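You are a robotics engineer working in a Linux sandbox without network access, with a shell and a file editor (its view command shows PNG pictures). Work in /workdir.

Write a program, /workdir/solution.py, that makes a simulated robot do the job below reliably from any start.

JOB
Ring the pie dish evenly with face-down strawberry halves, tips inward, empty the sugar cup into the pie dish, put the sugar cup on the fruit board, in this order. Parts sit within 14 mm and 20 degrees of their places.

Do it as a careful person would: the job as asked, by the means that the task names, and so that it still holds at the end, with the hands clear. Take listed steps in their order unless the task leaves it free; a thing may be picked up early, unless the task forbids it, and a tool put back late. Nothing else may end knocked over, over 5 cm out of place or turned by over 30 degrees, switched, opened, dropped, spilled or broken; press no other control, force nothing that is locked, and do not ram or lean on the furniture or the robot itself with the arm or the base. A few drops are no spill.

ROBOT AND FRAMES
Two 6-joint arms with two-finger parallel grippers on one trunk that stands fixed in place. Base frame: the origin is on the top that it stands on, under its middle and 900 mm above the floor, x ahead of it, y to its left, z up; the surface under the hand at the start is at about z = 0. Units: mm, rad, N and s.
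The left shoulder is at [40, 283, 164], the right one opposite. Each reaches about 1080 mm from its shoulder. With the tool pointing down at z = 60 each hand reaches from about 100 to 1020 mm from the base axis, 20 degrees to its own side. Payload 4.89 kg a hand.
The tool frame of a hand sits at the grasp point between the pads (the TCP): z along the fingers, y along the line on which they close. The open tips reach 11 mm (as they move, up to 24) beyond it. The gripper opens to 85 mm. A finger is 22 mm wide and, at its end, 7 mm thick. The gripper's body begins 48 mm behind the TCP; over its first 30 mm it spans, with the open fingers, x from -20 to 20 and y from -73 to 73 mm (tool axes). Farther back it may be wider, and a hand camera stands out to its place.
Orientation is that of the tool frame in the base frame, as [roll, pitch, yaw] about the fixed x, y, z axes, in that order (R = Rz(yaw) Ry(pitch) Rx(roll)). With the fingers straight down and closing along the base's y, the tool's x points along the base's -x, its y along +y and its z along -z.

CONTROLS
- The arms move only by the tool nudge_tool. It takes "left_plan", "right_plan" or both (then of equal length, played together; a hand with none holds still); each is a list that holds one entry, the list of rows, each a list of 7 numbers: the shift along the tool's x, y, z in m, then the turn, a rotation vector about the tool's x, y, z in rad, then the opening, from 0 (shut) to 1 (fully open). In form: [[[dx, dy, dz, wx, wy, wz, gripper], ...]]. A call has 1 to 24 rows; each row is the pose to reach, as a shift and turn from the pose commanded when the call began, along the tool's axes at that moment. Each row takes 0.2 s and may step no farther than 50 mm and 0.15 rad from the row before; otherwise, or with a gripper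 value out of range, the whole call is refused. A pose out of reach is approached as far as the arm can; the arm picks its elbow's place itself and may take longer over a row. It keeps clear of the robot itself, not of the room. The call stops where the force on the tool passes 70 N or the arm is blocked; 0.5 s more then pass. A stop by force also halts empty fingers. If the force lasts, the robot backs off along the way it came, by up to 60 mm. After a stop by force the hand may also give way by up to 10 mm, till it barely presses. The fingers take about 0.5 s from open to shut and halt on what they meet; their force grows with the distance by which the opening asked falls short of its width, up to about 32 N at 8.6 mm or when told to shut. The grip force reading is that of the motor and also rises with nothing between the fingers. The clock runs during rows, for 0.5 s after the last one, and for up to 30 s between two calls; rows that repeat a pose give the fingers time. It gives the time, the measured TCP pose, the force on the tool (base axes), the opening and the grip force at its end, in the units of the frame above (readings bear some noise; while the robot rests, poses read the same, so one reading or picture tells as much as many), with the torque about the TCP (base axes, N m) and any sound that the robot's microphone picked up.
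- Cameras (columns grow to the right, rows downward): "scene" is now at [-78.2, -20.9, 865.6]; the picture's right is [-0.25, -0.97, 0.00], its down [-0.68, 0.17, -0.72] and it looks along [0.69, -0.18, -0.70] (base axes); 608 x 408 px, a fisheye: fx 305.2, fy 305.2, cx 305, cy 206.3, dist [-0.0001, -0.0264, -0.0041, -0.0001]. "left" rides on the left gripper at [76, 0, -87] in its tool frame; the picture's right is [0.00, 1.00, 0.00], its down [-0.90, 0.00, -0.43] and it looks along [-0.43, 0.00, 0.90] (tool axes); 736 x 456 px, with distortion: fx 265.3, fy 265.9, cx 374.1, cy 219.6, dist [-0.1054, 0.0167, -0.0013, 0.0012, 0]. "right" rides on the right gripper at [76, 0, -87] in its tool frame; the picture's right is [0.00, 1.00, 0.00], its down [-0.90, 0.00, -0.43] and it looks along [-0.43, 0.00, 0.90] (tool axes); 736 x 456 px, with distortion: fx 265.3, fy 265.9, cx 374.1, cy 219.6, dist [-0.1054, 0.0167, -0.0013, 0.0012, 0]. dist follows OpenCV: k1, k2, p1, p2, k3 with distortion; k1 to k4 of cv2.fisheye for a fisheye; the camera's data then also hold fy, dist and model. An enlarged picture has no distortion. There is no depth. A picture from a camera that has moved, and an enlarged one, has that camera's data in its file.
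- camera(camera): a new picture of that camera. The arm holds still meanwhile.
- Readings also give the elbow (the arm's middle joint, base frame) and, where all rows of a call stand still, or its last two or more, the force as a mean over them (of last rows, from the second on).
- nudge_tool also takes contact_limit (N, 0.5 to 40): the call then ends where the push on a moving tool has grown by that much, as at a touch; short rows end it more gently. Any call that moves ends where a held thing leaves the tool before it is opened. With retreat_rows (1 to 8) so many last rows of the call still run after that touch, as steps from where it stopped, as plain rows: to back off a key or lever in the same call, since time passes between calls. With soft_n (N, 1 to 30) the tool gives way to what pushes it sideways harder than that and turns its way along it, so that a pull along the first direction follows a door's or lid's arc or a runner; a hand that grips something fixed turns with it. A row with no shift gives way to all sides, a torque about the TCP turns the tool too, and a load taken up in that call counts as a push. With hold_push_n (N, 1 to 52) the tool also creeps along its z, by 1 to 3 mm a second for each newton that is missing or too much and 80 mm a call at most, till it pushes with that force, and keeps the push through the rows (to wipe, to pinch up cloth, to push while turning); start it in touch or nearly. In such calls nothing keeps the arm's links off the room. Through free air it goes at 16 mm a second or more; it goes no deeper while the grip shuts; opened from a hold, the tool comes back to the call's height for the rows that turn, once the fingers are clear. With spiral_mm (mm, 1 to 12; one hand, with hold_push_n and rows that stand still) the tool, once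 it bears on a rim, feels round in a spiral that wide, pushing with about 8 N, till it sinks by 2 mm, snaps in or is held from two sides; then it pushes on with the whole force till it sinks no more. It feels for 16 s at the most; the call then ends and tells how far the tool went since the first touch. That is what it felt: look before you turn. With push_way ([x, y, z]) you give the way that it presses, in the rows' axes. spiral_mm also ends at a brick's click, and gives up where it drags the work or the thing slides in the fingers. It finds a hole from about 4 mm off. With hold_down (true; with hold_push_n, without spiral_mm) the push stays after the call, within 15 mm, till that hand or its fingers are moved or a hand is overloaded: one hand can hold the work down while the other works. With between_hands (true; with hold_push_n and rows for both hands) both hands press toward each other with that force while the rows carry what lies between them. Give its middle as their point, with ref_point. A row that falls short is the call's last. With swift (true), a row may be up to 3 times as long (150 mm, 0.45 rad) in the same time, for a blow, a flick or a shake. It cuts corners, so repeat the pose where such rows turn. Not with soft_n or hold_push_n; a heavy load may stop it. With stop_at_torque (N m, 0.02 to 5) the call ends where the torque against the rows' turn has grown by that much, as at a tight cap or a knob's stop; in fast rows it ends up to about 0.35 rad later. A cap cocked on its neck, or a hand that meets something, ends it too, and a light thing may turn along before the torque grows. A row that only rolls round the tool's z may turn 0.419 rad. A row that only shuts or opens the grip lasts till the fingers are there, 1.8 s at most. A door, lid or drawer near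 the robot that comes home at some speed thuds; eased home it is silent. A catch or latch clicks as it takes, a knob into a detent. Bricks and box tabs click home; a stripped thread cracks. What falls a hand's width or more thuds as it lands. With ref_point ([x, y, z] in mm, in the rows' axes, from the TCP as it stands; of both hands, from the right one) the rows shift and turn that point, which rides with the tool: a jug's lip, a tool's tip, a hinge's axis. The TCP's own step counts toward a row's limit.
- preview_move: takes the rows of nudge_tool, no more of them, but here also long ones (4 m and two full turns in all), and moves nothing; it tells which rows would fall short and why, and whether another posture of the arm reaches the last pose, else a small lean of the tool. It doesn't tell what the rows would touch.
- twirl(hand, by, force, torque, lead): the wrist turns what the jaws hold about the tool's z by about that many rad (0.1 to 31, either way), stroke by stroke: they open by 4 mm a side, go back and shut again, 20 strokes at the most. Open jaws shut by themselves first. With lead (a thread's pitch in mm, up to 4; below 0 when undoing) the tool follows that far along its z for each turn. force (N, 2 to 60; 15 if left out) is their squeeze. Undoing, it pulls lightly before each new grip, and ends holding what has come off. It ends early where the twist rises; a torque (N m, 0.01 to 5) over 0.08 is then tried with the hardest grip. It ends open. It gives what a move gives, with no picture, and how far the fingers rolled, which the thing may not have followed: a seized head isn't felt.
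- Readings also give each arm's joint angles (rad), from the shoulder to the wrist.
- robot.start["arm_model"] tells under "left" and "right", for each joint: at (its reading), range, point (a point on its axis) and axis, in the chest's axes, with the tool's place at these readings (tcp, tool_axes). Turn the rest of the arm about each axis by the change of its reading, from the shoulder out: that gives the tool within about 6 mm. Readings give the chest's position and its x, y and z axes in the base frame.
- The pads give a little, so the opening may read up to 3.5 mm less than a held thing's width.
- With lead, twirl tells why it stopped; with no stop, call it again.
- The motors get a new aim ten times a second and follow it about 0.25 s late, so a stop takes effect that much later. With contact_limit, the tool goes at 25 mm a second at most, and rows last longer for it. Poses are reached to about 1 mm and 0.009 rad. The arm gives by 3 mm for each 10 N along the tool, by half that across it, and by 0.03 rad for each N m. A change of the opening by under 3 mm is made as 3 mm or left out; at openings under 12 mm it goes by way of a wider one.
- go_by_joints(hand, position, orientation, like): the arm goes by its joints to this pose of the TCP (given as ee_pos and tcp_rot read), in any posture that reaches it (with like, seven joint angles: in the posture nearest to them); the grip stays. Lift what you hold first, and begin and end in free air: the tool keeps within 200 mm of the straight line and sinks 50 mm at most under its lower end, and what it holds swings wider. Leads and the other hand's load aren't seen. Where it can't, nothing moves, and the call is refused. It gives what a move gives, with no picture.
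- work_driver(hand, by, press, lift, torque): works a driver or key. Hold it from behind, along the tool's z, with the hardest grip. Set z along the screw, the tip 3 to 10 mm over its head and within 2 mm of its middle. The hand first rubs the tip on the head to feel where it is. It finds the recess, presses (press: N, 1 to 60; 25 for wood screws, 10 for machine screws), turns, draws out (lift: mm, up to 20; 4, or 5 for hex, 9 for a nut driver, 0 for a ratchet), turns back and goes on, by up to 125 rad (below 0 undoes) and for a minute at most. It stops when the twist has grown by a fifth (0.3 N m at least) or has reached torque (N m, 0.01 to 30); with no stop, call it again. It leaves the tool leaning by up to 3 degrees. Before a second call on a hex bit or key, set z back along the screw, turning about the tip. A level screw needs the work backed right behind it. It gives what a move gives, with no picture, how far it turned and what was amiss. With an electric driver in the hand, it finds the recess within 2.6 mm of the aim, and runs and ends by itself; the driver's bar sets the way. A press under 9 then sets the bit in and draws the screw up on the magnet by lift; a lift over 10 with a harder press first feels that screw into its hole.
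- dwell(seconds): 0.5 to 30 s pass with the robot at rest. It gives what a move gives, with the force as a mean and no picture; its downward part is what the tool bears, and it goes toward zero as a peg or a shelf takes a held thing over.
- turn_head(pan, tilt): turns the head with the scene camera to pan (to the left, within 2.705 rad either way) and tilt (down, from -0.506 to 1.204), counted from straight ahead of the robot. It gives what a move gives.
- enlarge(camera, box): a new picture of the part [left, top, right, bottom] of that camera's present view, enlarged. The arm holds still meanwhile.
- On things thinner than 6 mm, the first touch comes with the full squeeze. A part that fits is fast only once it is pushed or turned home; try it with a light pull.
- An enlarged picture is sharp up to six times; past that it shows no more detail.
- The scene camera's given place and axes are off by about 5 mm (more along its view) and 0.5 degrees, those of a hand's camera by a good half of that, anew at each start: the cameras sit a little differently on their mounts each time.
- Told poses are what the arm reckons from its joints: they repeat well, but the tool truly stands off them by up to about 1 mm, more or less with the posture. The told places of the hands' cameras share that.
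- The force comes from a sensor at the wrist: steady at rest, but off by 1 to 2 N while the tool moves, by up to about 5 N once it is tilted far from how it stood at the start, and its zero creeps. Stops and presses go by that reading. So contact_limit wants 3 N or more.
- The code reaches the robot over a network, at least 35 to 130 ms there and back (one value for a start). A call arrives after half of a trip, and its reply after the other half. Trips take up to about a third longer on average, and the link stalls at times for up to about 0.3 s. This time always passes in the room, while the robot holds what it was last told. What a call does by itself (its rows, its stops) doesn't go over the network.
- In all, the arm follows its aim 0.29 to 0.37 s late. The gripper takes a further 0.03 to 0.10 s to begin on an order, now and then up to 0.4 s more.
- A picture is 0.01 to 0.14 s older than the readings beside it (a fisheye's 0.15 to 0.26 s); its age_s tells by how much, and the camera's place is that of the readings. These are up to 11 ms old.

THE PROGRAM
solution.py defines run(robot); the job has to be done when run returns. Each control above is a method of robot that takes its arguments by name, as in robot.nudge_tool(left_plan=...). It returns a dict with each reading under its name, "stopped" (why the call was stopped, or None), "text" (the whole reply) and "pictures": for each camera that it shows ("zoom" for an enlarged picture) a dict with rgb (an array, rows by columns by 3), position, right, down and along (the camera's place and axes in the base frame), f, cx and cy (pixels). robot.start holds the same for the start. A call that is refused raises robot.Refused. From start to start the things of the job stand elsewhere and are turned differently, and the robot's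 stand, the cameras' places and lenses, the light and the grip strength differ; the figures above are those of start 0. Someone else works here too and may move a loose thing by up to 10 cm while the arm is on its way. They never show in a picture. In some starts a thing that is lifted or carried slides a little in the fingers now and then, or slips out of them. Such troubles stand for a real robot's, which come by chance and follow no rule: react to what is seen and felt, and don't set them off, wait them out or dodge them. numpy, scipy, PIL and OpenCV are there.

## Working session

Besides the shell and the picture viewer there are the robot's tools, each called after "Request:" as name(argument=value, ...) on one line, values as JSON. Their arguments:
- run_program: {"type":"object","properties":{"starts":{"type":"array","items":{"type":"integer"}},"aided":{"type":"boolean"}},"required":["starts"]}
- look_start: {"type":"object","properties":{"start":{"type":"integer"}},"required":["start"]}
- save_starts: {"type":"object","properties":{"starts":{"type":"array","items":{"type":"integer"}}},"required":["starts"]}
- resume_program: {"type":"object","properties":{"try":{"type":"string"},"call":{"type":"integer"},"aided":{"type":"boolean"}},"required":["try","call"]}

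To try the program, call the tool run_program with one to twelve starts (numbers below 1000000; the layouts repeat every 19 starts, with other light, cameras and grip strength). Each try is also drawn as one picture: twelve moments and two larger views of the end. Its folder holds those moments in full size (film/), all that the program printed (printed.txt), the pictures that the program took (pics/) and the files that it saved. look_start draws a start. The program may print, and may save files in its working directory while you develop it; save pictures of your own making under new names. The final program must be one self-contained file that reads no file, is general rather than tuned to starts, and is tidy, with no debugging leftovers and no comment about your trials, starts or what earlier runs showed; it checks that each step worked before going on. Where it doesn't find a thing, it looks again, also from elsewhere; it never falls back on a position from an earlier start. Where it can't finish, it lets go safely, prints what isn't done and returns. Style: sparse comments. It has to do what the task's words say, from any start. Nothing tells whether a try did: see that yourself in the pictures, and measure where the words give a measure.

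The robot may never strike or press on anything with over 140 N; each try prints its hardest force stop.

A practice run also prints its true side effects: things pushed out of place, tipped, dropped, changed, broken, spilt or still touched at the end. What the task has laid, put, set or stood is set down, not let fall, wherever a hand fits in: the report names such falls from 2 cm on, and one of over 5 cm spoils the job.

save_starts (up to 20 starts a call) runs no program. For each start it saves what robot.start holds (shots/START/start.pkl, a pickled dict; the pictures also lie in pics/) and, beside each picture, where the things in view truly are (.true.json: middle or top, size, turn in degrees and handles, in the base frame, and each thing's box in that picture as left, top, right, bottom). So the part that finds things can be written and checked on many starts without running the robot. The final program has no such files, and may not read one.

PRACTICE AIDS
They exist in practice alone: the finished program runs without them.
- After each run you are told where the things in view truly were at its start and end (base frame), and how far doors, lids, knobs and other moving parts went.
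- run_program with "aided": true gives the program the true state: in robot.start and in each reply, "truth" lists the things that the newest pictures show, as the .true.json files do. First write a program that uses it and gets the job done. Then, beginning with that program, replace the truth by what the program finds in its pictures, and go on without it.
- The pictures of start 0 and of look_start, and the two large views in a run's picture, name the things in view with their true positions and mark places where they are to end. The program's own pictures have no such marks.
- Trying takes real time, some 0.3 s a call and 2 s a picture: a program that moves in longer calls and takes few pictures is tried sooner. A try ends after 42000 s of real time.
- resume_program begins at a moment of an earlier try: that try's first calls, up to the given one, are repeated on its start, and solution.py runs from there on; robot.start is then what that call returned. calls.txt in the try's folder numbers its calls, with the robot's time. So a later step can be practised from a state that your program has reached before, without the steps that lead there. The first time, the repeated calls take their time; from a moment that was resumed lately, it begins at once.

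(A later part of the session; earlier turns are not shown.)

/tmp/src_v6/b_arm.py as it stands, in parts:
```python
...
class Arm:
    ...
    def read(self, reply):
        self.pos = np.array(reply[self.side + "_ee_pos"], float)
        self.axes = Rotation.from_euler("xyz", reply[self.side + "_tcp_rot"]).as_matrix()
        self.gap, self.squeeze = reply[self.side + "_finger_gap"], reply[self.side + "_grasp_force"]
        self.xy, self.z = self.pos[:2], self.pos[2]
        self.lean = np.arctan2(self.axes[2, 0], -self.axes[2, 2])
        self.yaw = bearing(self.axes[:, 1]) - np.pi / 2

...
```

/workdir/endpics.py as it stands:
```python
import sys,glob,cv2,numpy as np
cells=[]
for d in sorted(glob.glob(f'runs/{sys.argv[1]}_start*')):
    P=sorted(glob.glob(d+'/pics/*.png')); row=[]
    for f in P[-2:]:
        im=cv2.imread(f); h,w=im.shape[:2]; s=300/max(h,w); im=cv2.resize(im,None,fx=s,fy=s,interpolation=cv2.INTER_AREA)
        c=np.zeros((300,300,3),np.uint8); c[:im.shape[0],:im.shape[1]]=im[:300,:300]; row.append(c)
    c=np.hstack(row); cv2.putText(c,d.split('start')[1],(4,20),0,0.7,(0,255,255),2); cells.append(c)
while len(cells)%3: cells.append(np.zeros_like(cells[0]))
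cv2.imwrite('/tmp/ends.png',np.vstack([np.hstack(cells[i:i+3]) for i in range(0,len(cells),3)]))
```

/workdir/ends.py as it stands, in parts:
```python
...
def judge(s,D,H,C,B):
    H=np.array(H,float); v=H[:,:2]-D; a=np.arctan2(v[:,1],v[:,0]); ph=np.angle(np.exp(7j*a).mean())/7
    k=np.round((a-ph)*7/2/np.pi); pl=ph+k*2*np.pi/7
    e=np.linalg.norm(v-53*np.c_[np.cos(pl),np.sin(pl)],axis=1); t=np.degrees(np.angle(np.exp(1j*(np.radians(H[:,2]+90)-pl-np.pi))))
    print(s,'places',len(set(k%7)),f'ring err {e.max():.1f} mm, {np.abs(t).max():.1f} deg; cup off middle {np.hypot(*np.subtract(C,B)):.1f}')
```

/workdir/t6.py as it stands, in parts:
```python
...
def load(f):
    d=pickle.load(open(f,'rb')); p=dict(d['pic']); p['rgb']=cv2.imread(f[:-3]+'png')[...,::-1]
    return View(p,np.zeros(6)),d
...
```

```bash
cd /workdir && cmp solution.py final_v1.py && echo same && python3 endpics.py 052; for f in runs/052_*/printed.txt; do echo "== $f"; cat $f; done; sed -n 1,60p ends.py
```

```text
same
== runs/052_start211/printed.txt
== runs/052_start212/printed.txt
== runs/052_start213/printed.txt
== runs/052_start214/printed.txt
== runs/052_start215/printed.txt
== runs/052_start216/printed.txt
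== runs/052_start217/printed.txt
== runs/052_start218/printed.txt
== runs/052_start219/printed.txt
== runs/052_start220/printed.txt
import numpy as np
def judge(s,D,H,C,B):
    H=np.array(H,float); v=H[:,:2]-D; a=np.arctan2(v[:,1],v[:,0]); ph=np.angle(np.exp(7j*a).mean())/7
    k=np.round((a-ph)*7/2/np.pi); pl=ph+k*2*np.pi/7
    e=np.linalg.norm(v-53*np.c_[np.cos(pl),np.sin(pl)],axis=1); t=np.degrees(np.angle(np.exp(1j*(np.radians(H[:,2]+90)-pl-np.pi))))
    print(s,'places',len(set(k%7)),f'ring err {e.max():.1f} mm, {np.abs(t).max():.1f} deg; cup off middle {np.hypot(*np.subtract(C,B)):.1f}')
```

View /tmp/ends.png

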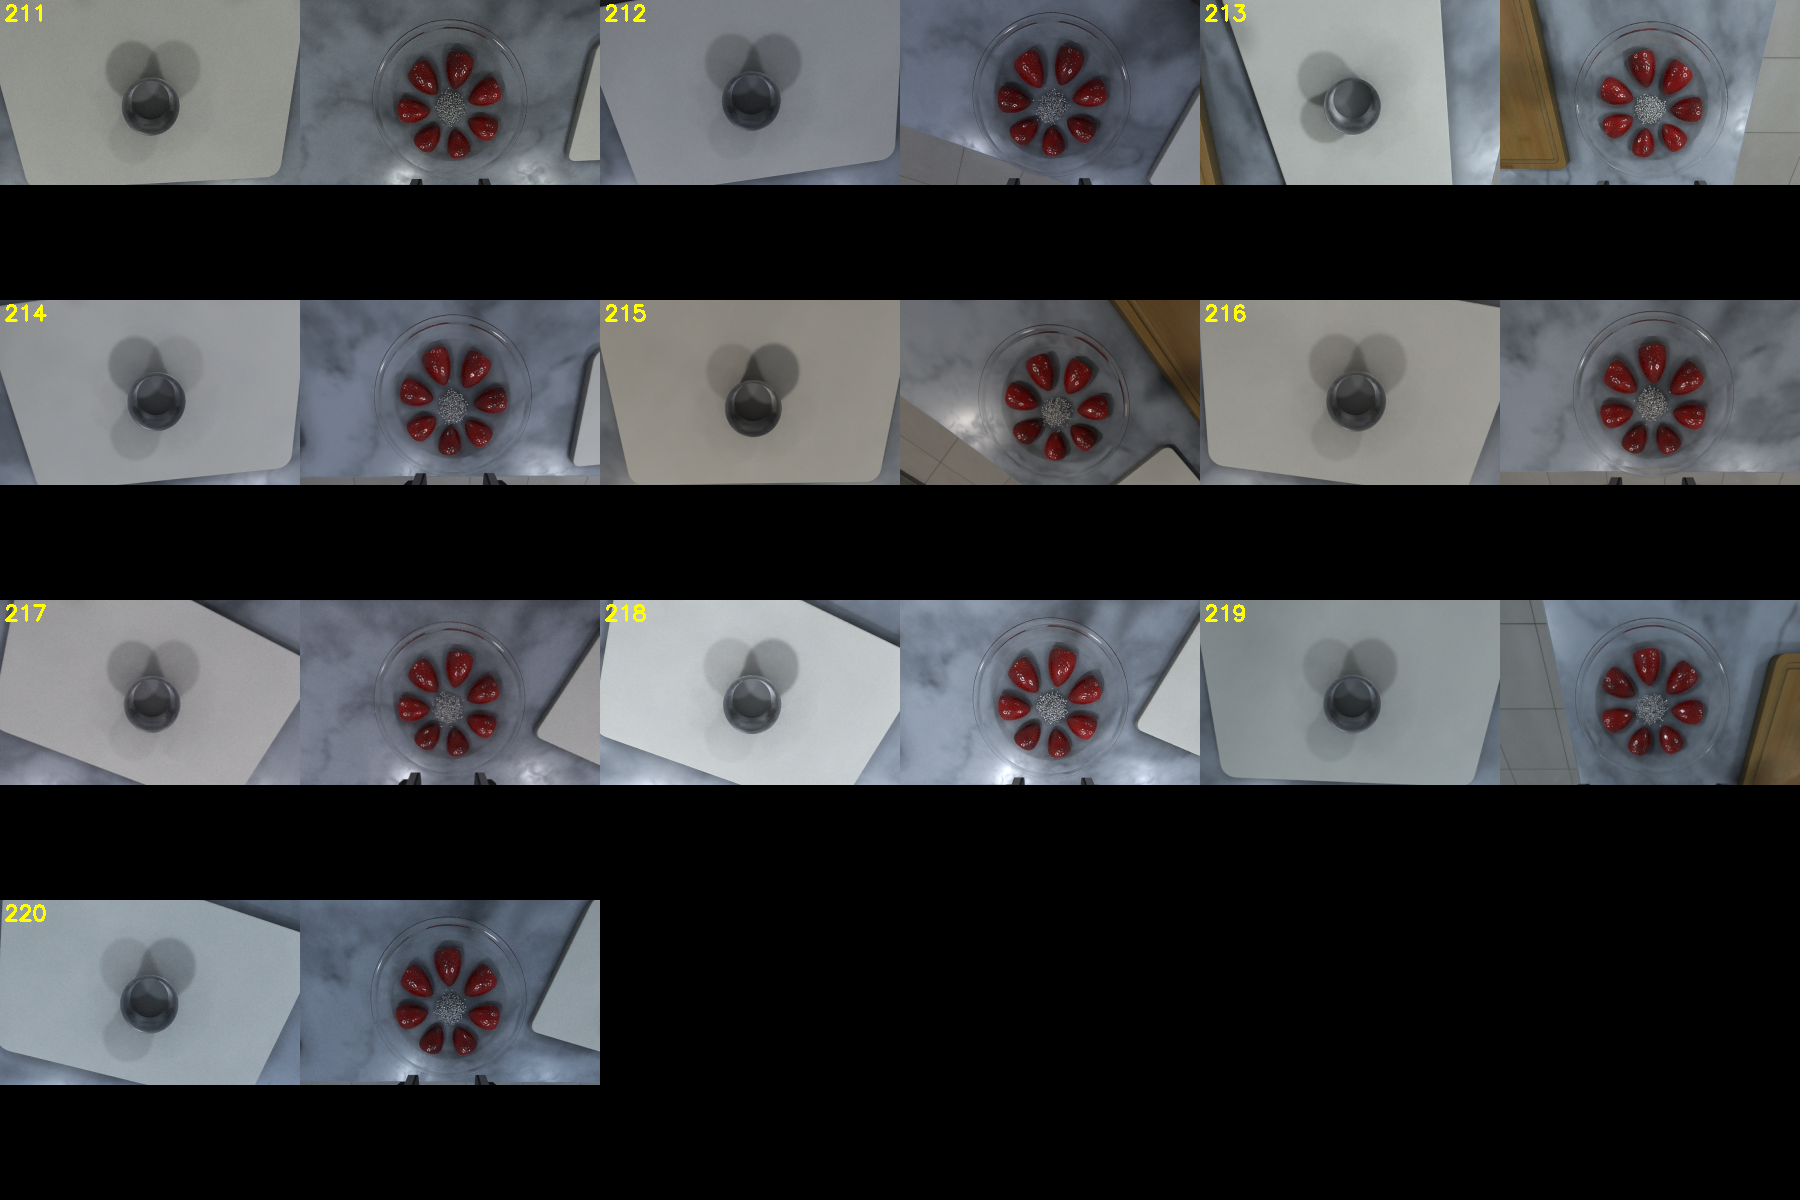

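```bash
cd /workdir && cat > /tmp/j.py <<'E'
import sys; sys.path.insert(0,'/workdir')
from ends import judge
judge(211,(670,-65),[(671,-117,-1),(712,-98,49),(631,-98,-51),(648,-18,-155),(722,-54,103),(619,-54,-104),(695,-17,153)],(661,257),(661,255))
judge(212,(691,-140),[(659,-181,-39),(738,-162,63),(703,-191,15),(656,-98,-141),(703,-88,170),(637,-140,-90),(737,-118,118)],(643,180),(642,180))
judge(213,(656,-333),[(688,-293,143),(608,-311,-110),(645,-281,-167),(689,-374,37),(644,-384,-10),(707,-334,90),(607,-356,-64)],(655,-40),(655,-43))
judge(214,(634,-135),[(672,-98,135),(589,-107,-121),(628,-82,-173),(663,-179,34),(618,-184,-17),(685,-139,85),(584,-153,-71)],(633,186),(635,183))
judge(215,(659,-254),[(701,-220,130),(618,-220,-128),(659,-201,-179),(680,-301,24),(635,-302,-26),(710,-266,78),(607,-266,-78)],(654,37),(653,38))
judge(216,(645,-116),[(658,-65,167),(613,-74,-142),(693,-95,118),(657,-166,12),(593,-116,-86),(692,-141,63),(612,-157,-37)],(610,267),(612,265))
judge(217,(663,-99),[(686,-51,154),(640,-52,-155),(714,-87,103),(664,-151,1),(622,-131,-49),(704,-131,52),(611,-87,-103)],(676,191),(676,188))
judge(218,(668,-72),[(691,-27,154),(645,-26,-156),(720,-61,103),(668,-124,-2),(627,-106,-51),(708,-105,51),(616,-60,-104)],(662,206),(662,206))
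judge(219,(675,-209),[(725,-193,112),(647,-162,-151),(692,-158,160),(681,-262,6),(637,-245,-46),(719,-239,57),(624,-203,-97)],(653,71),(654,72))
judge(220,(675,-81),[(687,-30,168),(642,-40,-142),(723,-59,118),(686,-134,13),(623,-81,-86),(722,-104,64),(643,-122,-39)],(660,190),(660,189))
E
python3 /tmp/j.py; for d in runs/050_* runs/052_*; do echo "$d $(wc -l < $d/calls.txt) pics $(ls $d/pics/*.png | wc -l)"; done; head -30 runs/050_start209/calls.txt | cut -c1-250
```

```text
211 places 7 ring err 2.4 mm, 2.5 deg; cup off middle 2.0
212 places 7 ring err 2.1 mm, 2.5 deg; cup off middle 1.0
213 places 7 ring err 2.1 mm, 6.0 deg; cup off middle 3.0
214 places 7 ring err 2.2 mm, 1.7 deg; cup off middle 3.6
215 places 7 ring err 1.8 mm, 1.9 deg; cup off middle 1.4
216 places 7 ring err 2.1 mm, 5.0 deg; cup off middle 2.8
217 places 7 ring err 1.3 mm, 2.2 deg; cup off middle 3.0
218 places 7 ring err 2.7 mm, 1.8 deg; cup off middle 0.0
219 places 7 ring err 1.8 mm, 3.6 deg; cup off middle 1.4
220 places 7 ring err 1.4 mm, 4.3 deg; cup off middle 1.0
runs/050_start201 214 pics 48
runs/050_start202 226 pics 48
runs/050_start203 227 pics 48
runs/050_start204 224 pics 49
runs/050_start205 222 pics 48
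runs/050_start206 227 pics 49
runs/050_start207 213 pics 48
runs/050_start208 219 pics 48
runs/050_start209 244 pics 51
runs/050_start210 213 pics 49
runs/052_start211 218 pics 51
runs/052_start212 221 pics 52
runs/052_start213 219 pics 49
runs/052_start214 219 pics 48
runs/052_start215 224 pics 52
runs/052_start216 213 pics 50
runs/052_start217 221 pics 53
runs/052_start218 222 pics 48
runs/052_start219 214 pics 48
runs/052_start220 219 pics 48
1 1.7 s nudge_tool
2 3.5 s nudge_tool
3 3.6 s camera
4 3.7 s enlarge
5 3.8 s camera
6 3.9 s enlarge
7 13.0 s nudge_tool
8 15.0 s nudge_tool
9 15.1 s enlarge
10 18.6 s nudge_tool
11 21.6 s nudge_tool
12 21.7 s enlarge
13 26.7 s nudge_tool
14 26.8 s camera
15 30.6 s nudge_tool
16 30.7 s camera
17 34.3 s nudge_tool
18 34.4 s camera
19 37.2 s nudge_tool
20 37.3 s enlarge
21 41.1 s nudge_tool
22 42.1 s nudge_tool
23 42.2 s enlarge
24 43.2 s nudge_tool
25 45.2 s nudge_tool
26 46.9 s nudge_tool
27 47.9 s nudge_tool
28 49.2 s nudge_tool
29 51.2 s nudge_tool
30 52.8 s nudge_tool
```

```bash
cd /workdir && grep -n "^def \|^class \|    def " solution.py | sed -n 1,140p; grep -n "#" solution.py | head -60
```

```text
31:def unit(angle):
35:def wrap(angle):
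39:def dist(a, b=0.0):
43:def bearing(v):
47:def circle(n):
51:def blur(image, sigma):
60:class Grid:
63:    def __init__(self, centre, reach, step):
69:    def shifted(self, image, offset):
73:    def sample(self, image, xy):
77:    def peaks(self, score, count, apart):
86:class View:
89:    def __init__(self, picture, mount):
99:    def pose(self):
103:    def pixels(self, xy, z):
114:    def rays(self, pixels):
119:    def cast(self, rays, z):
124:    def plan(self, grid, z):
133:def colourfulness(image):
139:def cut_at_necks(contour):
153:def shows_cut_face(image, contour):
154:    def colours(sizes):
163:def fruit_colour(image):
170:def red_blobs(view):
187:def outline_error(view, seen, xy, tip, z, shape=FACE_DOWN):
196:def fit_shape(view, seen, z, shape):
197:    def error(pose):
200:    def centred(tip):
210:def fit_half(view, blob, z):
223:def line_strength(grey, angle, width, length):
234:def rim_votes(view, grid, radius, z, width):
254:def find_rims(views, centre, reach, radius, z, step, count=1):
263:def steel_look(views, xy, z):
276:def graininess(view, centre, z):
285:def board_edge(turn):
296:def find_board(view, centre, reach, turns=circle(90)[:45]):
305:    def best(sigma, places, turns, count):
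322:def off_board(board, xy):
327:def calibrate(mount, sightings, halves):
329:    def errors(p):
348:def tips(gap):
353:def tool_axes(yaw, lean=0.0):
359:def hand_shape(gap):
369:def hand_at(xy, z, yaw, lean, gap):
373:class Arm:
374:    def __init__(self, robot, side):
382:    def read(self, reply):
390:    def heading(self, xy):
394:    def joints_at(self, xy, z, yaw, lean):
410:    def reaches(self, xy, z, yaw, lean=0.0):
413:    def unwound(self, xy, yaw):
417:    def play(self, poses, **options):
424:    def go(self, xy=None, z=None, yaw=None, lean=None, gap=None, step=40.0, turn=0.13, touch=None):
440:    def grip(self, *gaps):
444:    def travel(self, xy, z, yaw, lean=0.0, gap=None):
451:    def park(self):
458:    def vantage(self, xy, z, yaws=None):
469:    def look(self, xy=None, z=0.0, radius=0.0):
482:    def start_axes(self):
500:class GiveUp(Exception):
504:def grip_point(xy, tip):
508:def rim_of(half):
514:def turning_poses(half):
521:def likely_cups(views):
526:class Job:
527:    def __init__(self, robot):
538:    def use(self, arm):
545:    def nearest_arm(self, xy):
548:    def look_down_on(self, xy, z, radius, height=LOOK_Z):
561:    def survey(self, attempt):
572:    def level_at(self, xy):
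577:    def halves_in(self, view):
587:    def find_laden_board(self):
603:    def first_look(self):
618:    def find_dish(self, views=None):
627:    def see_dish(self, near):
641:    def look_into_dish(self):
645:    def look_at_board(self):
659:    def strays_in(self, view):
667:    def find_strays(self, attempt):
679:    def missing(self):
682:    def aside(self, xy):
686:    def calibrate(self, arm, halves):
711:    def neighbours(self, half):
714:    def room(self, points, level, others):
728:    def grip_room(self, half, others, gap=RELEASE_GAP):
736:    def untried(self, half):
739:    def can_grip(self, half):
742:    def arm_fits(self, arm, *pose):
747:    def can_turn(self, arm, half, others):
756:    def places(self, phase):
759:    def sort_ring(self, phase):
771:    def ring_phases(self):
782:    def way_to_carry(self, half, xy, tip):
795:    def match(self, phase, ready):
811:    def free_spots(self, half):
817:    def turning_spot(self, half):
825:    def resting_spot(self, half):
832:    def slide_goals(self, half):
847:    def slide_hold(self, half, goal, height):
867:    def best_slide(self, halves):
878:    def lay_ring(self):
898:    def make_move(self, phases, loose):
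924:    def begin_on(self, arm, half):
931:    def slide_half(self, half, goal, arm, xy, z, yaw, gap):
948:    def turn_over(self, arm, half):
964:    def move_half(self, half, place):
979:    def hover(self, arm, half, flip, gap):
1002:    def take_half(self, arm, half, flip):
1022:    def squeeze_lightly(self, arm, half):
1034:    def holds_half(self, arm):
1043:    def lay_half(self, arm, place, flip, lift, insist=False):
1070:    def cup_yaws(self, arm, xy, z, leans=(CUP_LEAN,)):
1075:    def clear_of_dish(self, xy, yaw):
1081:    def see_cup(self, view, near, rim_z, reach):
1090:    def cup_below(self, arm, near, rim_z, reach):
1093:    def find_cup(self):
1107:    def holds_cup(self, arm):
1110:    def take_cup(self):
1135:    def carry_cup(self, arm, xy, z, yaw, lean=CUP_LEAN, **pace):
1141:    def stand_cup(self, arm, xy, yaw):
1150:    def ring_below(self, arm):
1157:    def tip_cup(self, arm, xy, yaw, steepest):
1168:    def pour(self):
1197:    def put_cup_away(self):
1210:    def let_go(self, arm):
1219:    def ring_dish(self):
1225:    def empty_cup(self):
1231:    def steps(self):
1238:def run(robot):
12:# Sizes of the things, in mm.
16:# Radius of a half along its axis, from the cut end to the tip.
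20:# On its back a half rests with the tip a little down.
22:# Standing on its cut end, with the face toward +x.
58:# ---------------------------------------------------------------- pictures
137:# ---------------------------------------------------------------- halves
221:# ---------------------------------------------------------------- rims
283:# ---------------------------------------------------------------- board
341:# ---------------------------------------------------------------- arms
486:# ---------------------------------------------------------------- the job
489:RING_R = 53.0            # the cut ends then lie just inside the dish's wall
490:GRIP_BACK = 7.5          # a half is held this far behind its middle, where it is widest
492:FLANK_GAP = 35.35        # where the pads first touch a face-down half
493:RIM_GAP = 37.0           # and one that lies otherwise
494:PRESS_HEIGHT = 15.0      # where the fingertips meet the back of a half
495:CARRY_Z = 71.5           # a held half just clears the dish's rim
559:    # ------------------------------------------------------------ finding things
709:    # ------------------------------------------------------------ room for the fingers
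754:    # ------------------------------------------------------------ planning the ring
922:    # ------------------------------------------------------------ handling halves
1068:    # ------------------------------------------------------------ the sugar
1217:    # ------------------------------------------------------------ the steps
```

```bash
cd /workdir && sed -n 878,1067p solution.py
```

```text
    def lay_ring(self):
        """Looks, makes one move and looks again, till every place of the ring is taken."""
        searches = 0
        for _ in range(10 * self.count):
            self.look_into_dish()
            phases = self.ring_phases()
            free, misplaced = self.sort_ring(phases[0])
            if not free:
                return
            if self.missing():
                self.look_at_board()
            if self.missing():
                self.find_strays(searches)
                searches = searches + 1 if self.missing() else 0
            if misplaced or self.outside:
                self.make_move(phases, misplaced or self.outside)
            elif searches > 3:
                raise GiveUp("a strawberry half is missing")
        raise GiveUp("the halves would not stay in their places")

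    def make_move(self, phases, loose):
        free = [half for half in loose if self.can_grip(half)]
        stuck = [half for half in loose if not self.can_grip(half)]
        ready = [half for half in free if not half.face_up]
        if ready:
            _, half, place = min((self.match(phase, ready) for phase in phases), key=lambda plan: plan[0])
            return self.move_half(half, place or self.resting_spot(half))
        for half in free + [half for half in stuck if half.on_end and self.untried(half)]:
            for arm in self.arms:
                if self.can_turn(arm, half, self.neighbours(half)):
                    return self.turn_over(arm, half)
        for half in free:
            spot = self.turning_spot(half)
            if spot or half.z != BOARD_Z or not stuck:
                return self.move_half(half, spot or self.resting_spot(half))
        cost, half, goal, hold = self.best_slide(stuck)
        in_the_way = [other for other in self.inside if dist(other.xy, half.xy) < 58 and self.can_grip(other)]
        if cost > 0 and in_the_way and half.z == FLOOR_Z:
            other = min(in_the_way, key=lambda other: self.grip_room(half, [other]))
            return self.move_half(other, self.resting_spot(other))
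        if hold is None:
            raise GiveUp("a strawberry half lies where the fingers cannot get at it")
        return self.slide_half(half, goal, *hold)

    # ------------------------------------------------------------ handling halves

    def begin_on(self, arm, half):
        if not arm.calibrated:
            self.calibrate(arm, min(self.inside, self.outside, key=lambda halves: len(halves) < 3 or min(
                dist(other.xy, arm.base) for other in halves) / 2000))
        self.outside = [other for other in self.outside if other is not half]
        self.use(arm)

    def slide_half(self, half, goal, arm, xy, z, yaw, gap):
        """Draws a half over its ground, where the fingers have no room to grip it."""
        self.begin_on(arm, half)
        way, length = unit(bearing(goal - half.xy)), dist(goal, half.xy) + 3.5
        self.slides.append((half.xy, way))
        self.slipped_at = goal
        arm.travel(xy, TRAVEL_Z, yaw, gap=gap)
        if gap == SLIDE_GAP:
            if arm.go(xy, z + 34, yaw, 0.0, step=5, touch=3):
                arm.go(xy, z - 6, yaw, 0.0, step=1.2, touch=3)
            arm.play([(arm.pos + np.r_[along * way, 0], arm.axes, gap)
                      for along in np.linspace(0, length, min(int(length / 4.5) + 2, 25))[1:]], hold_push_n=2)
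        elif arm.go(xy, half.z + tips(gap) + 45, yaw, 0.0, step=5, touch=3) and arm.go(xy, z, yaw, step=2, touch=3):
            arm.go(xy + length * way, z, yaw, 0.0, step=4, touch=3)
            arm.go(arm.xy - 2.5 * way)
        arm.go(z=TRAVEL_Z, step=15)

    def turn_over(self, arm, half):
        """Takes a half with the hand laid back, turns it till it leans toward its face and lets it down."""
        self.begin_on(arm, half)
        half = half if half.on_end else self.hover(arm, half, 0.0, OPEN_GAP)
        if half is not None:
            (xy, z, yaw, lean), end = turning_poses(half)
            if (arm.travel(xy, z + 42, yaw, lean, OPEN_GAP) and arm.go(xy, z, yaw, lean, step=4, touch=3)
                    and self.squeeze_lightly(arm, half)):
                arm.go(z=end[1] + 18, step=10)
                arm.go(end[0], end[1] + 18, *end[2:], turn=0.1)
                arm.go(*end, step=1.2, touch=3)
            else:
                self.failed_grips.append(half.xy)
            arm.grip(OPEN_GAP)
        arm.go(z=TRAVEL_Z, step=15)

    def move_half(self, half, place):
        _, arm, flip = self.way_to_carry(half, *place)
        self.begin_on(arm, half)
        half = self.take_half(arm, half, flip)
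        if half is not None:
            lift = arm.z - half.z
            arm.go(z=CARRY_Z, step=15)
            for spot, insist in ((place, False), ((half.xy, half.tip), True)):
                if not self.holds_half(arm) or self.lay_half(arm, spot, flip, lift, insist):
                    break
            if arm.asked_gap < RELEASE_GAP:
                self.slipped_at = arm.xy
                arm.grip(RELEASE_GAP)
        arm.go(z=TRAVEL_Z, step=20)

    def hover(self, arm, half, flip, gap):
        """Brings the open hand over a half; gives it as seen from there, or None if the plan no longer holds."""
        planned = half
        for _ in range(3):
            arm.travel(grip_point(half.xy, half.tip), CARRY_Z, half.tip + np.pi + flip, 0.0, gap)
            seen = [other for other, _ in self.halves_in(arm.look(half.xy, half.z + 8 * half.face_up, 52))
                    if dist(other.xy, half.xy) < 25 and other.misfit < GOOD_FIT]
            if not seen:
                self.failed_grips.append(planned.xy)
                return None
            before, half = half, min(seen, key=lambda other: other.misfit)
            if dist(half.xy, before.xy) < 8 and abs(wrap(half.tip - before.tip)) < 0.18:
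                if half.face_up == planned.face_up and self.grip_room(half, self.neighbours(planned)) > 0:
                    return half
                break
            if not arm.reaches(grip_point(half.xy, half.tip), TRAVEL_Z, half.tip + np.pi + flip):
                break
        if half.z == FLOOR_Z:
            self.failed_grips.append(planned.xy)
        else:
            self.outside.append(half)
        return None

    def take_half(self, arm, half, flip):
        """Grips a half lightly across its width; gives it as last seen, or None."""
        gap = OPEN_GAP if self.grip_room(half, self.neighbours(half), OPEN_GAP) > 4 else RELEASE_GAP
        half = self.hover(arm, half, flip, gap)
        if half is None:
            return None
        xy, yaw = grip_point(half.xy, half.tip), half.tip + np.pi + flip
        ground = half.z + tips(gap)
        arm.go(xy, CARRY_Z - 5, yaw, 0.0)
        if arm.go(xy, ground + 4, yaw, 0.0, step=5, touch=3):
            arm.go(xy, ground - 4, yaw, 0.0, step=1.5, touch=3)
        if arm.z < ground + 3.5:
            half = half._replace(z=arm.z - tips(gap))
            arm.go(xy, half.z + tips(34) + 0.7, yaw, 0.0)
            if self.squeeze_lightly(arm, half):
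                return half
            arm.grip(gap)
        self.failed_grips.append(half.xy)
        return None

    def squeeze_lightly(self, arm, half):
        """Centres the half, then shuts ever farther till the pads just bear; a millimetre more would bruise it."""
        gap, felt = RIM_GAP if half.face_up or half.on_end else FLANK_GAP, False
        arm.grip(gap)
        for attempt in range(24):
            gap -= 0.02 if felt else 0.12
            arm.grip(RELEASE_GAP, gap)
            if arm.squeeze > max(1.15 - 0.04 * attempt, 0.6):
                return True
            felt = felt or arm.squeeze > 0.35
        return False

    def holds_half(self, arm):
        """By the grip force or, where that is too faint to tell, by the red beside both fingertips."""
        if arm.squeeze > 0.55:
            return True
        view = arm.look()
        flanks = [view.plan(Grid(arm.xy + side * unit(arm.yaw + np.pi / 2), 2.5, 0.5), arm.z - tips(arm.gap) + 4)[0]
                  for side in (-12, 12)]
        return all(fruit_colour(flank)[1].mean() > 0.5 for flank in flanks)

    def lay_half(self, arm, place, flip, lift, insist=False):
        """Carries the held half, whose face is `lift` under the TCP, to a place and sets it down."""
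        xy, yaw = grip_point(*place), place[1] + np.pi + flip
        arm.go(xy, CARRY_Z, yaw, 0.0, step=30)
        if not self.holds_half(arm):
            return False
        view = arm.look()
        expected = arm.xy + GRIP_BACK * unit(place[1])
        held = sorted((fit_half(view, blob, arm.z - lift) for blob in red_blobs(view)
                       if dist(view.cast(blob.rays, arm.z - lift).mean(0), expected) < 25),
                      key=lambda half: half.misfit)
        if held and held[0].misfit < GOOD_FIT:
            twist = np.clip(wrap(place[1] - held[0].tip), -0.3, 0.3)
            offset = held[0].xy - arm.xy
            yaw, xy = yaw + twist, place[0] - dist(offset) * unit(bearing(offset) + twist)
        ground = self.level_at(place[0]) + lift
        if arm.go(xy, ground + 30, yaw, 0.0, touch=4) and arm.go(xy, ground + 6, yaw, 0.0, step=4, touch=3):
            arm.go(xy, ground + 0.5, yaw, 0.0, step=1.5, touch=3)
        if not self.holds_half(arm) or (arm.z > ground + 7 and not insist):
            arm.go(z=CARRY_Z, step=15)
            return False
        arm.grip(RELEASE_GAP)
        arm.go(z=CARRY_Z, step=12)
        return True
```

```bash
cd /workdir && cat > /tmp/seq.py <<'E'
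import glob,json,re,numpy as np
for d in sorted(glob.glob('runs/050_*')+glob.glob('runs/052_*')):
    out=[]
    prev=None
    for f in sorted(glob.glob(d+'/pics/*.json')):
        if 'true' in f: continue
        j=json.load(open(f))
        n=f.split('/')[-1].replace('.json','')
        p=j.get('position')
        out.append((n,[round(x) for x in p] if p else None))
    if d.endswith('209') or d.endswith('203'):
        print(d)
        for o in out: print('  ',o)
E
python3 /tmp/seq.py
```

```text
runs/050_start203
   ('000_left', [491, 257, 446])
   ('000_right', [484, -278, 479])
   ('000_scene', [-84, -24, 858])
   ('003_left', [564, 170, 377])
   ('004_zoom', [564, 170, 377])
   ('005_right', [563, -301, 376])
   ('006_zoom', [563, -300, 376])
   ('010_zoom', [618, -147, 272])
   ('014_zoom', [614, 233, 326])
   ('017_left', [694, 308, 236])
   ('019_left', [602, 239, 197])
   ('022_left', [681, 157, 237])
   ('024_zoom', [664, -194, 272])
   ('028_zoom', [639, 118, 158])
   ('042_left', [653, -157, 156])
   ('052_zoom', [633, -180, 271])
   ('057_zoom', [704, 326, 159])
   ('071_left', [681, -146, 158])
   ('081_zoom', [714, -147, 271])
   ('085_zoom', [639, 272, 159])
   ('098_left', [664, -163, 160])
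   ('107_zoom', [667, -193, 273])
   ('111_zoom', [639, 218, 159])
   ('124_left', [574, -46, 159])
   ('133_zoom', [632, -114, 271])
   ('136_zoom', [700, 200, 159])
   ('158_left', [676, -135, 158])
   ('167_zoom', [700, -113, 271])
   ('170_zoom', [562, 255, 158])
   ('181_left', [651, -143, 157])
   ('189_zoom', [624, -129, 271])
   ('193_zoom', [648, 358, 158])
   ('206_left', [662, -132, 159])
   ('215_zoom', [649, -104, 272])
   ('217_zoom', [650, 284, 328])
   ('220_right', [659, -72, 236])
   ('223_right', [592, -165, 197])
   ('225_right', [692, -220, 237])
   ('227_zoom', [685, -191, 271])
   ('229_zoom', [622, -401, 271])
   ('232_zoom', [606, -388, 211])
   ('236_zoom', [606, -389, 141])
   ('240_right', [666, -188, 188])
   ('249_zoom', [666, -188, 189])
   ('252_zoom', [681, 204, 188])
   ('258_zoom', [610, 267, 328])
   ('262_zoom', [626, 235, 272])
   ('264_zoom', [620, -149, 272])
runs/050_start209
   ('000_left', [532, 294, 448])
   ('000_right', [461, -161, 410])
   ('000_scene', [-73, 26, 879])
   ('003_left', [563, 170, 376])
   ('004_zoom', [563, 170, 376])
   ('005_right', [563, -300, 376])
   ('006_zoom', [563, -300, 376])
   ('010_zoom', [567, -109, 271])
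   ('014_zoom', [560, 189, 326])
   ('017_left', [644, 263, 237])
   ('019_left', [547, 202, 196])
   ('022_left', [618, 113, 237])
   ('024_zoom', [610, -153, 273])
   ('028_zoom', [560, 85, 158])
   ('048_left', [609, -126, 159])
   ('058_zoom', [596, -152, 272])
   ('063_zoom', [636, 154, 158])
   ('067_zoom', [658, -93, 272])
   ('069_zoom', [668, 212, 327])
   ('073_zoom', [629, 128, 159])
   ('089_left', [630, -113, 159])
   ('099_zoom', [661, -111, 272])
   ('102_zoom', [593, 237, 158])
   ('124_left', [600, -117, 158])
   ('133_zoom', [572, -128, 272])
   ('137_zoom', [582, 187, 158])
   ('149_left', [537, 2, 158])
   ('158_zoom', [595, -68, 271])
   ('161_zoom', [513, 236, 158])
   ('176_left', [601, -104, 158])
   ('185_zoom', [572, -93, 272])
   ('189_zoom', [668, 279, 159])
   ('201_left', [624, -100, 156])
   ('209_zoom', [647, -78, 272])
   ('213_zoom', [620, 321, 158])
   ('225_left', [613, -95, 161])
   ('233_zoom', [614, -63, 271])
   ('236_zoom', [620, 248, 328])
   ('239_right', [601, -36, 234])
   ('241_right', [541, -134, 197])
   ('243_right', [646, -182, 236])
   ('246_zoom', [632, -154, 272])
   ('248_zoom', [648, -345, 270])
   ('251_zoom', [632, -334, 211])
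   ('254_zoom', [634, -337, 141])
   ('259_right', [613, -150, 189])
   ('268_zoom', [613, -152, 189])
   ('270_zoom', [627, 165, 188])
   ('276_zoom', [597, 243, 327])
   ('280_zoom', [573, 191, 270])
   ('282_zoom', [567, -112, 271])
```

```bash
cd /workdir && cat > /tmp/seq2.py <<'E'
import glob,json,numpy as np
for d in sorted(glob.glob('runs/050_*')+glob.glob('runs/052_*')):
    s=''
    for f in sorted(glob.glob(d+'/pics/*.json')):
        if 'true' in f: continue
        j=json.load(open(f)); n=f.split('/')[-1][:-5]; z=j['position'][2]; zoom='zoom' in n
        if n.startswith('000') or z>360: continue
        if z<165 and z>150: s+='h' if zoom else 'C'
        elif z<150: s+='g' if zoom else 'x'
        elif 265<z<280: s+=' d'
        elif 320<z<335: s+='B'
        else: s+='.'
    print(d[-3:], s, '| hovers',s.count('h'),'carry looks',s.count('C'),'low looks',s.count('x'))
E
python3 /tmp/seq2.py
python3 - <<'E'
from PIL import Image, ImageDraw
ims=[]
for n in ['014_zoom','063_zoom','069_zoom','073_zoom']:
    im=Image.open(f'/workdir/runs/050_start209/pics/{n}.png').convert('RGB'); im.thumbnail((640,480)); ImageDraw.Draw(im).text((5,5),n,fill='yellow'); ims.append(im)
W=Image.new('RGB',(1280,960))
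for i,im in enumerate(ims): W.paste(im,(640*(i%2),480*(i//2)))
W.save('/tmp/s209.png')
E
```

```text
201  dB... dhC dhC dhC dhC dhC dhC dhC dB... d d.g...B d d | hovers 7 carry looks 7 low looks 0
202  dB... dhC d...hC dhC dhC dhC dhC dhC dB d d.g...B d d | hovers 7 carry looks 7 low looks 0
203  dB... dhC dhC dhC dhC dhC dhC dhC dB... d d.g...B d d | hovers 7 carry looks 7 low looks 0
204  dB... d...hC dhCC dhC dhC dhC dhC dhC dB d d.g...B d d | hovers 7 carry looks 8 low looks 0
205  dB... dhC d...hC dhC dhC dhC dhC dhC dB d d.g...B d d | hovers 7 carry looks 7 low looks 0
206  dB... d...hC dhC dhCC dhC dhC dhC dhC dB d d.g...B d d | hovers 7 carry looks 8 low looks 0
207  dB... dhC dhC dhC dhC dhC dhC dhC dB... d d.g...B d d | hovers 7 carry looks 7 low looks 0
208  dB... dhC dhC dhC dhC dhC dhC dhC dB... d d.g...B d d | hovers 7 carry looks 7 low looks 0
209  dB... dhC dh dBhC dhC dhC dhC dhC dhC dB... d d.g...B d d | hovers 8 carry looks 7 low looks 0
210  dB... dhCC dhC dhC dhC dhC dhC dhC dB... d d.g...B d d | hovers 7 carry looks 8 low looks 0
211  dB... dhC dhC dh dBhC dhC dhC dhC dhC dB... d d.g...B d d | hovers 8 carry looks 7 low looks 0
212  dB... dhCx dhC dhC dh dBhC dhC d...hC dhC dB d d.g...B d d | hovers 8 carry looks 7 low looks 1
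213  dB... dhC dhCCC dhC dhC dhC dhC dh dhC dB d d.g...B d d | hovers 8 carry looks 9 low looks 0
214  dB... dhC dhC dhC dhC dhC dhC dhC dB... d d.g...B d d | hovers 7 carry looks 7 low looks 0
215  d dB... d...hC dhC dhCx dhC dhC dhC dh dhC dB d d.g...B d d | hovers 8 carry looks 7 low looks 1
216  dB... dhC dhCC dhC dhC dhCC dhC dhC dB... d d.g...B d d | hovers 7 carry looks 9 low looks 0
217  dB... dhC dh dBhC dhCCx dhC dhC dhC dhC dB... d d.g...B d d | hovers 8 carry looks 8 low looks 1
218  dB... dhC dhC dhC dhC dhC dhC dhC dB... d d.g...B d d | hovers 7 carry looks 7 low looks 0
219  dB... d...hC dhC dhC dhC dhC dhC dhC dB d d.g...B d d | hovers 7 carry looks 7 low looks 0
220  dB... dhC dhC dhC dhC dhC dhC dhC dB... d d.g...B d d | hovers 7 carry looks 7 low looks 0
```

View /tmp/s209.png

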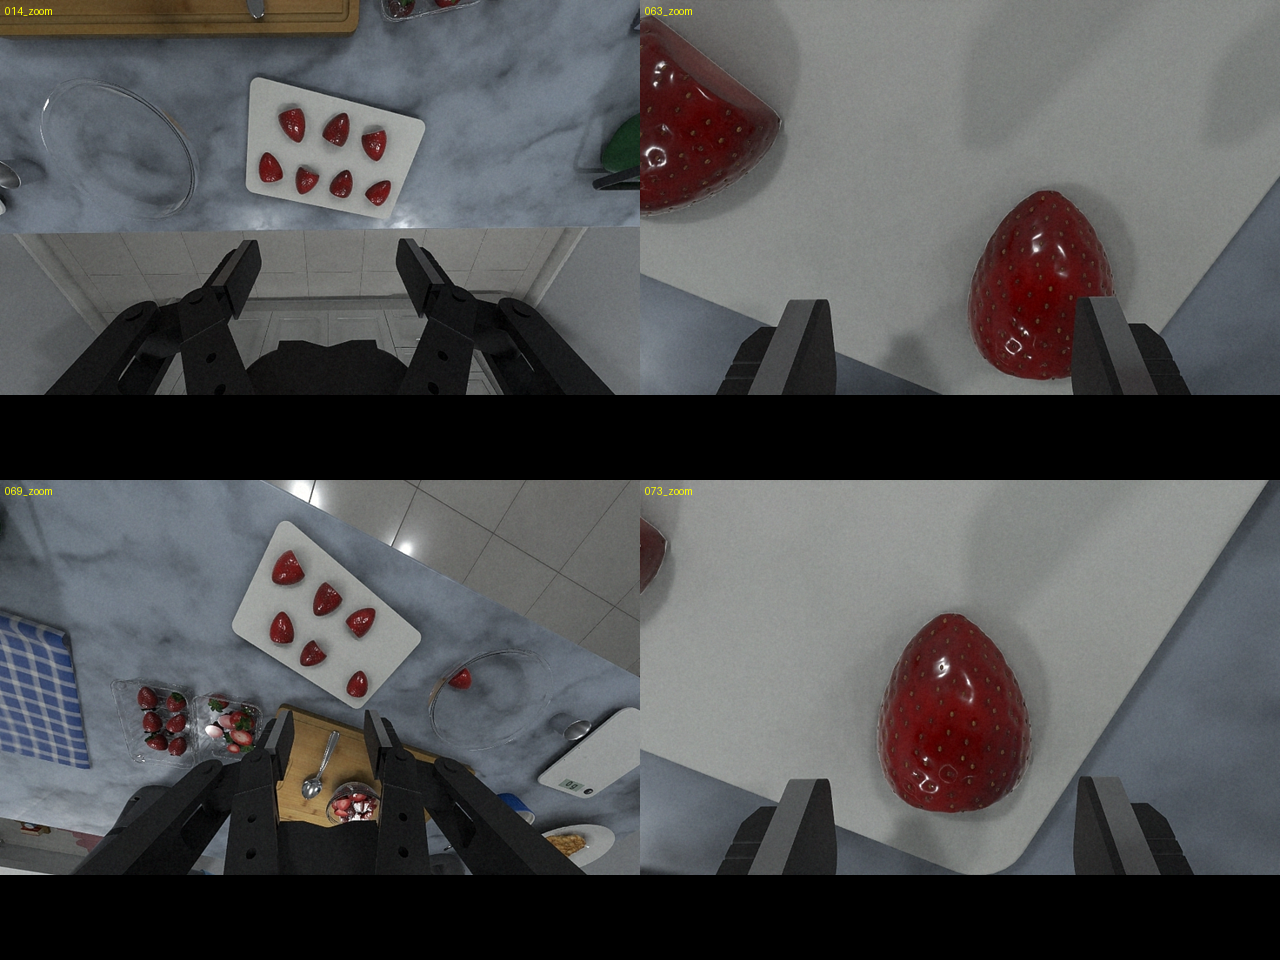

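```bash
cd /workdir && python3 - <<'E'
import glob,json
from PIL import Image, ImageDraw
rows=[]
for s in (211,212,213,215,217):
    d=f'runs/052_start{s}'
    seq=[]
    for f in sorted(glob.glob(d+'/pics/*.json')):
        if 'true' in f: continue
        j=json.load(open(f)); n=f.split('/')[-1][:-5]; z=j['position'][2]; zoom='zoom' in n
        k=('h' if zoom else 'C') if 150<z<165 else 'd' if 265<z<280 else 'B' if 320<z<335 else '.'
        seq.append((k,n,[round(x) for x in j['position']]))
    for i in range(len(seq)-1):
        if seq[i][0]=='h' and seq[i+1][0]=='d':
            print(s,seq[i-1:i+5])
            calls=open(d+'/calls.txt').read().splitlines()
            rows.append([(s,d,x[1]) for x in seq[i:i+4]])
W=Image.new('RGB',(1800,290*len(rows)))
for r,row in enumerate(rows):
    for c,(s,d,n) in enumerate(row):
        im=Image.open(f'{d}/pics/{n}.png').convert('RGB'); im.thumbnail((450,290)); ImageDraw.Draw(im).text((5,5),f'{s} {n}',fill='yellow'); W.paste(im,(450*c,290*r))
W.save('/tmp/retry.png')
E
```

```text
211 [('d', '076_zoom', [653, -21, 271]), ('h', '080_zoom', [627, 272, 158]), ('d', '083_zoom', [627, -48, 271]), ('B', '086_zoom', [610, 275, 326]), ('h', '089_zoom', [604, 222, 158]), ('C', '100_left', [538, -32, 158])]
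212 [('d', '100_zoom', [648, -158, 272]), ('h', '104_zoom', [602, 193, 159]), ('d', '107_zoom', [645, -140, 272]), ('B', '110_zoom', [581, 180, 324]), ('h', '113_zoom', [614, 138, 158]), ('C', '125_left', [555, -139, 159])]
213 [('d', '182_zoom', [612, -350, 271]), ('h', '186_zoom', [619, -62, 158]), ('d', '189_zoom', [606, -334, 271]), ('h', '194_zoom', [776, -64, 158]), ('C', '205_right', [670, -341, 158]), ('d', '213_zoom', [697, -350, 273])]
215 [('d', '187_zoom', [642, -210, 271]), ('h', '191_zoom', [764, -6, 158]), ('d', '195_zoom', [704, -270, 272]), ('h', '198_zoom', [766, -8, 158]), ('C', '209_right', [672, -264, 157]), ('d', '218_zoom', [692, -288, 272])]
217 [('d', '050_zoom', [681, -143, 271]), ('h', '054_zoom', [601, 94, 158]), ('d', '057_zoom', [617, -99, 273]), ('B', '060_zoom', [622, 185, 325]), ('h', '064_zoom', [689, 148, 159]), ('C', '075_left', [675, -89, 158])]
```

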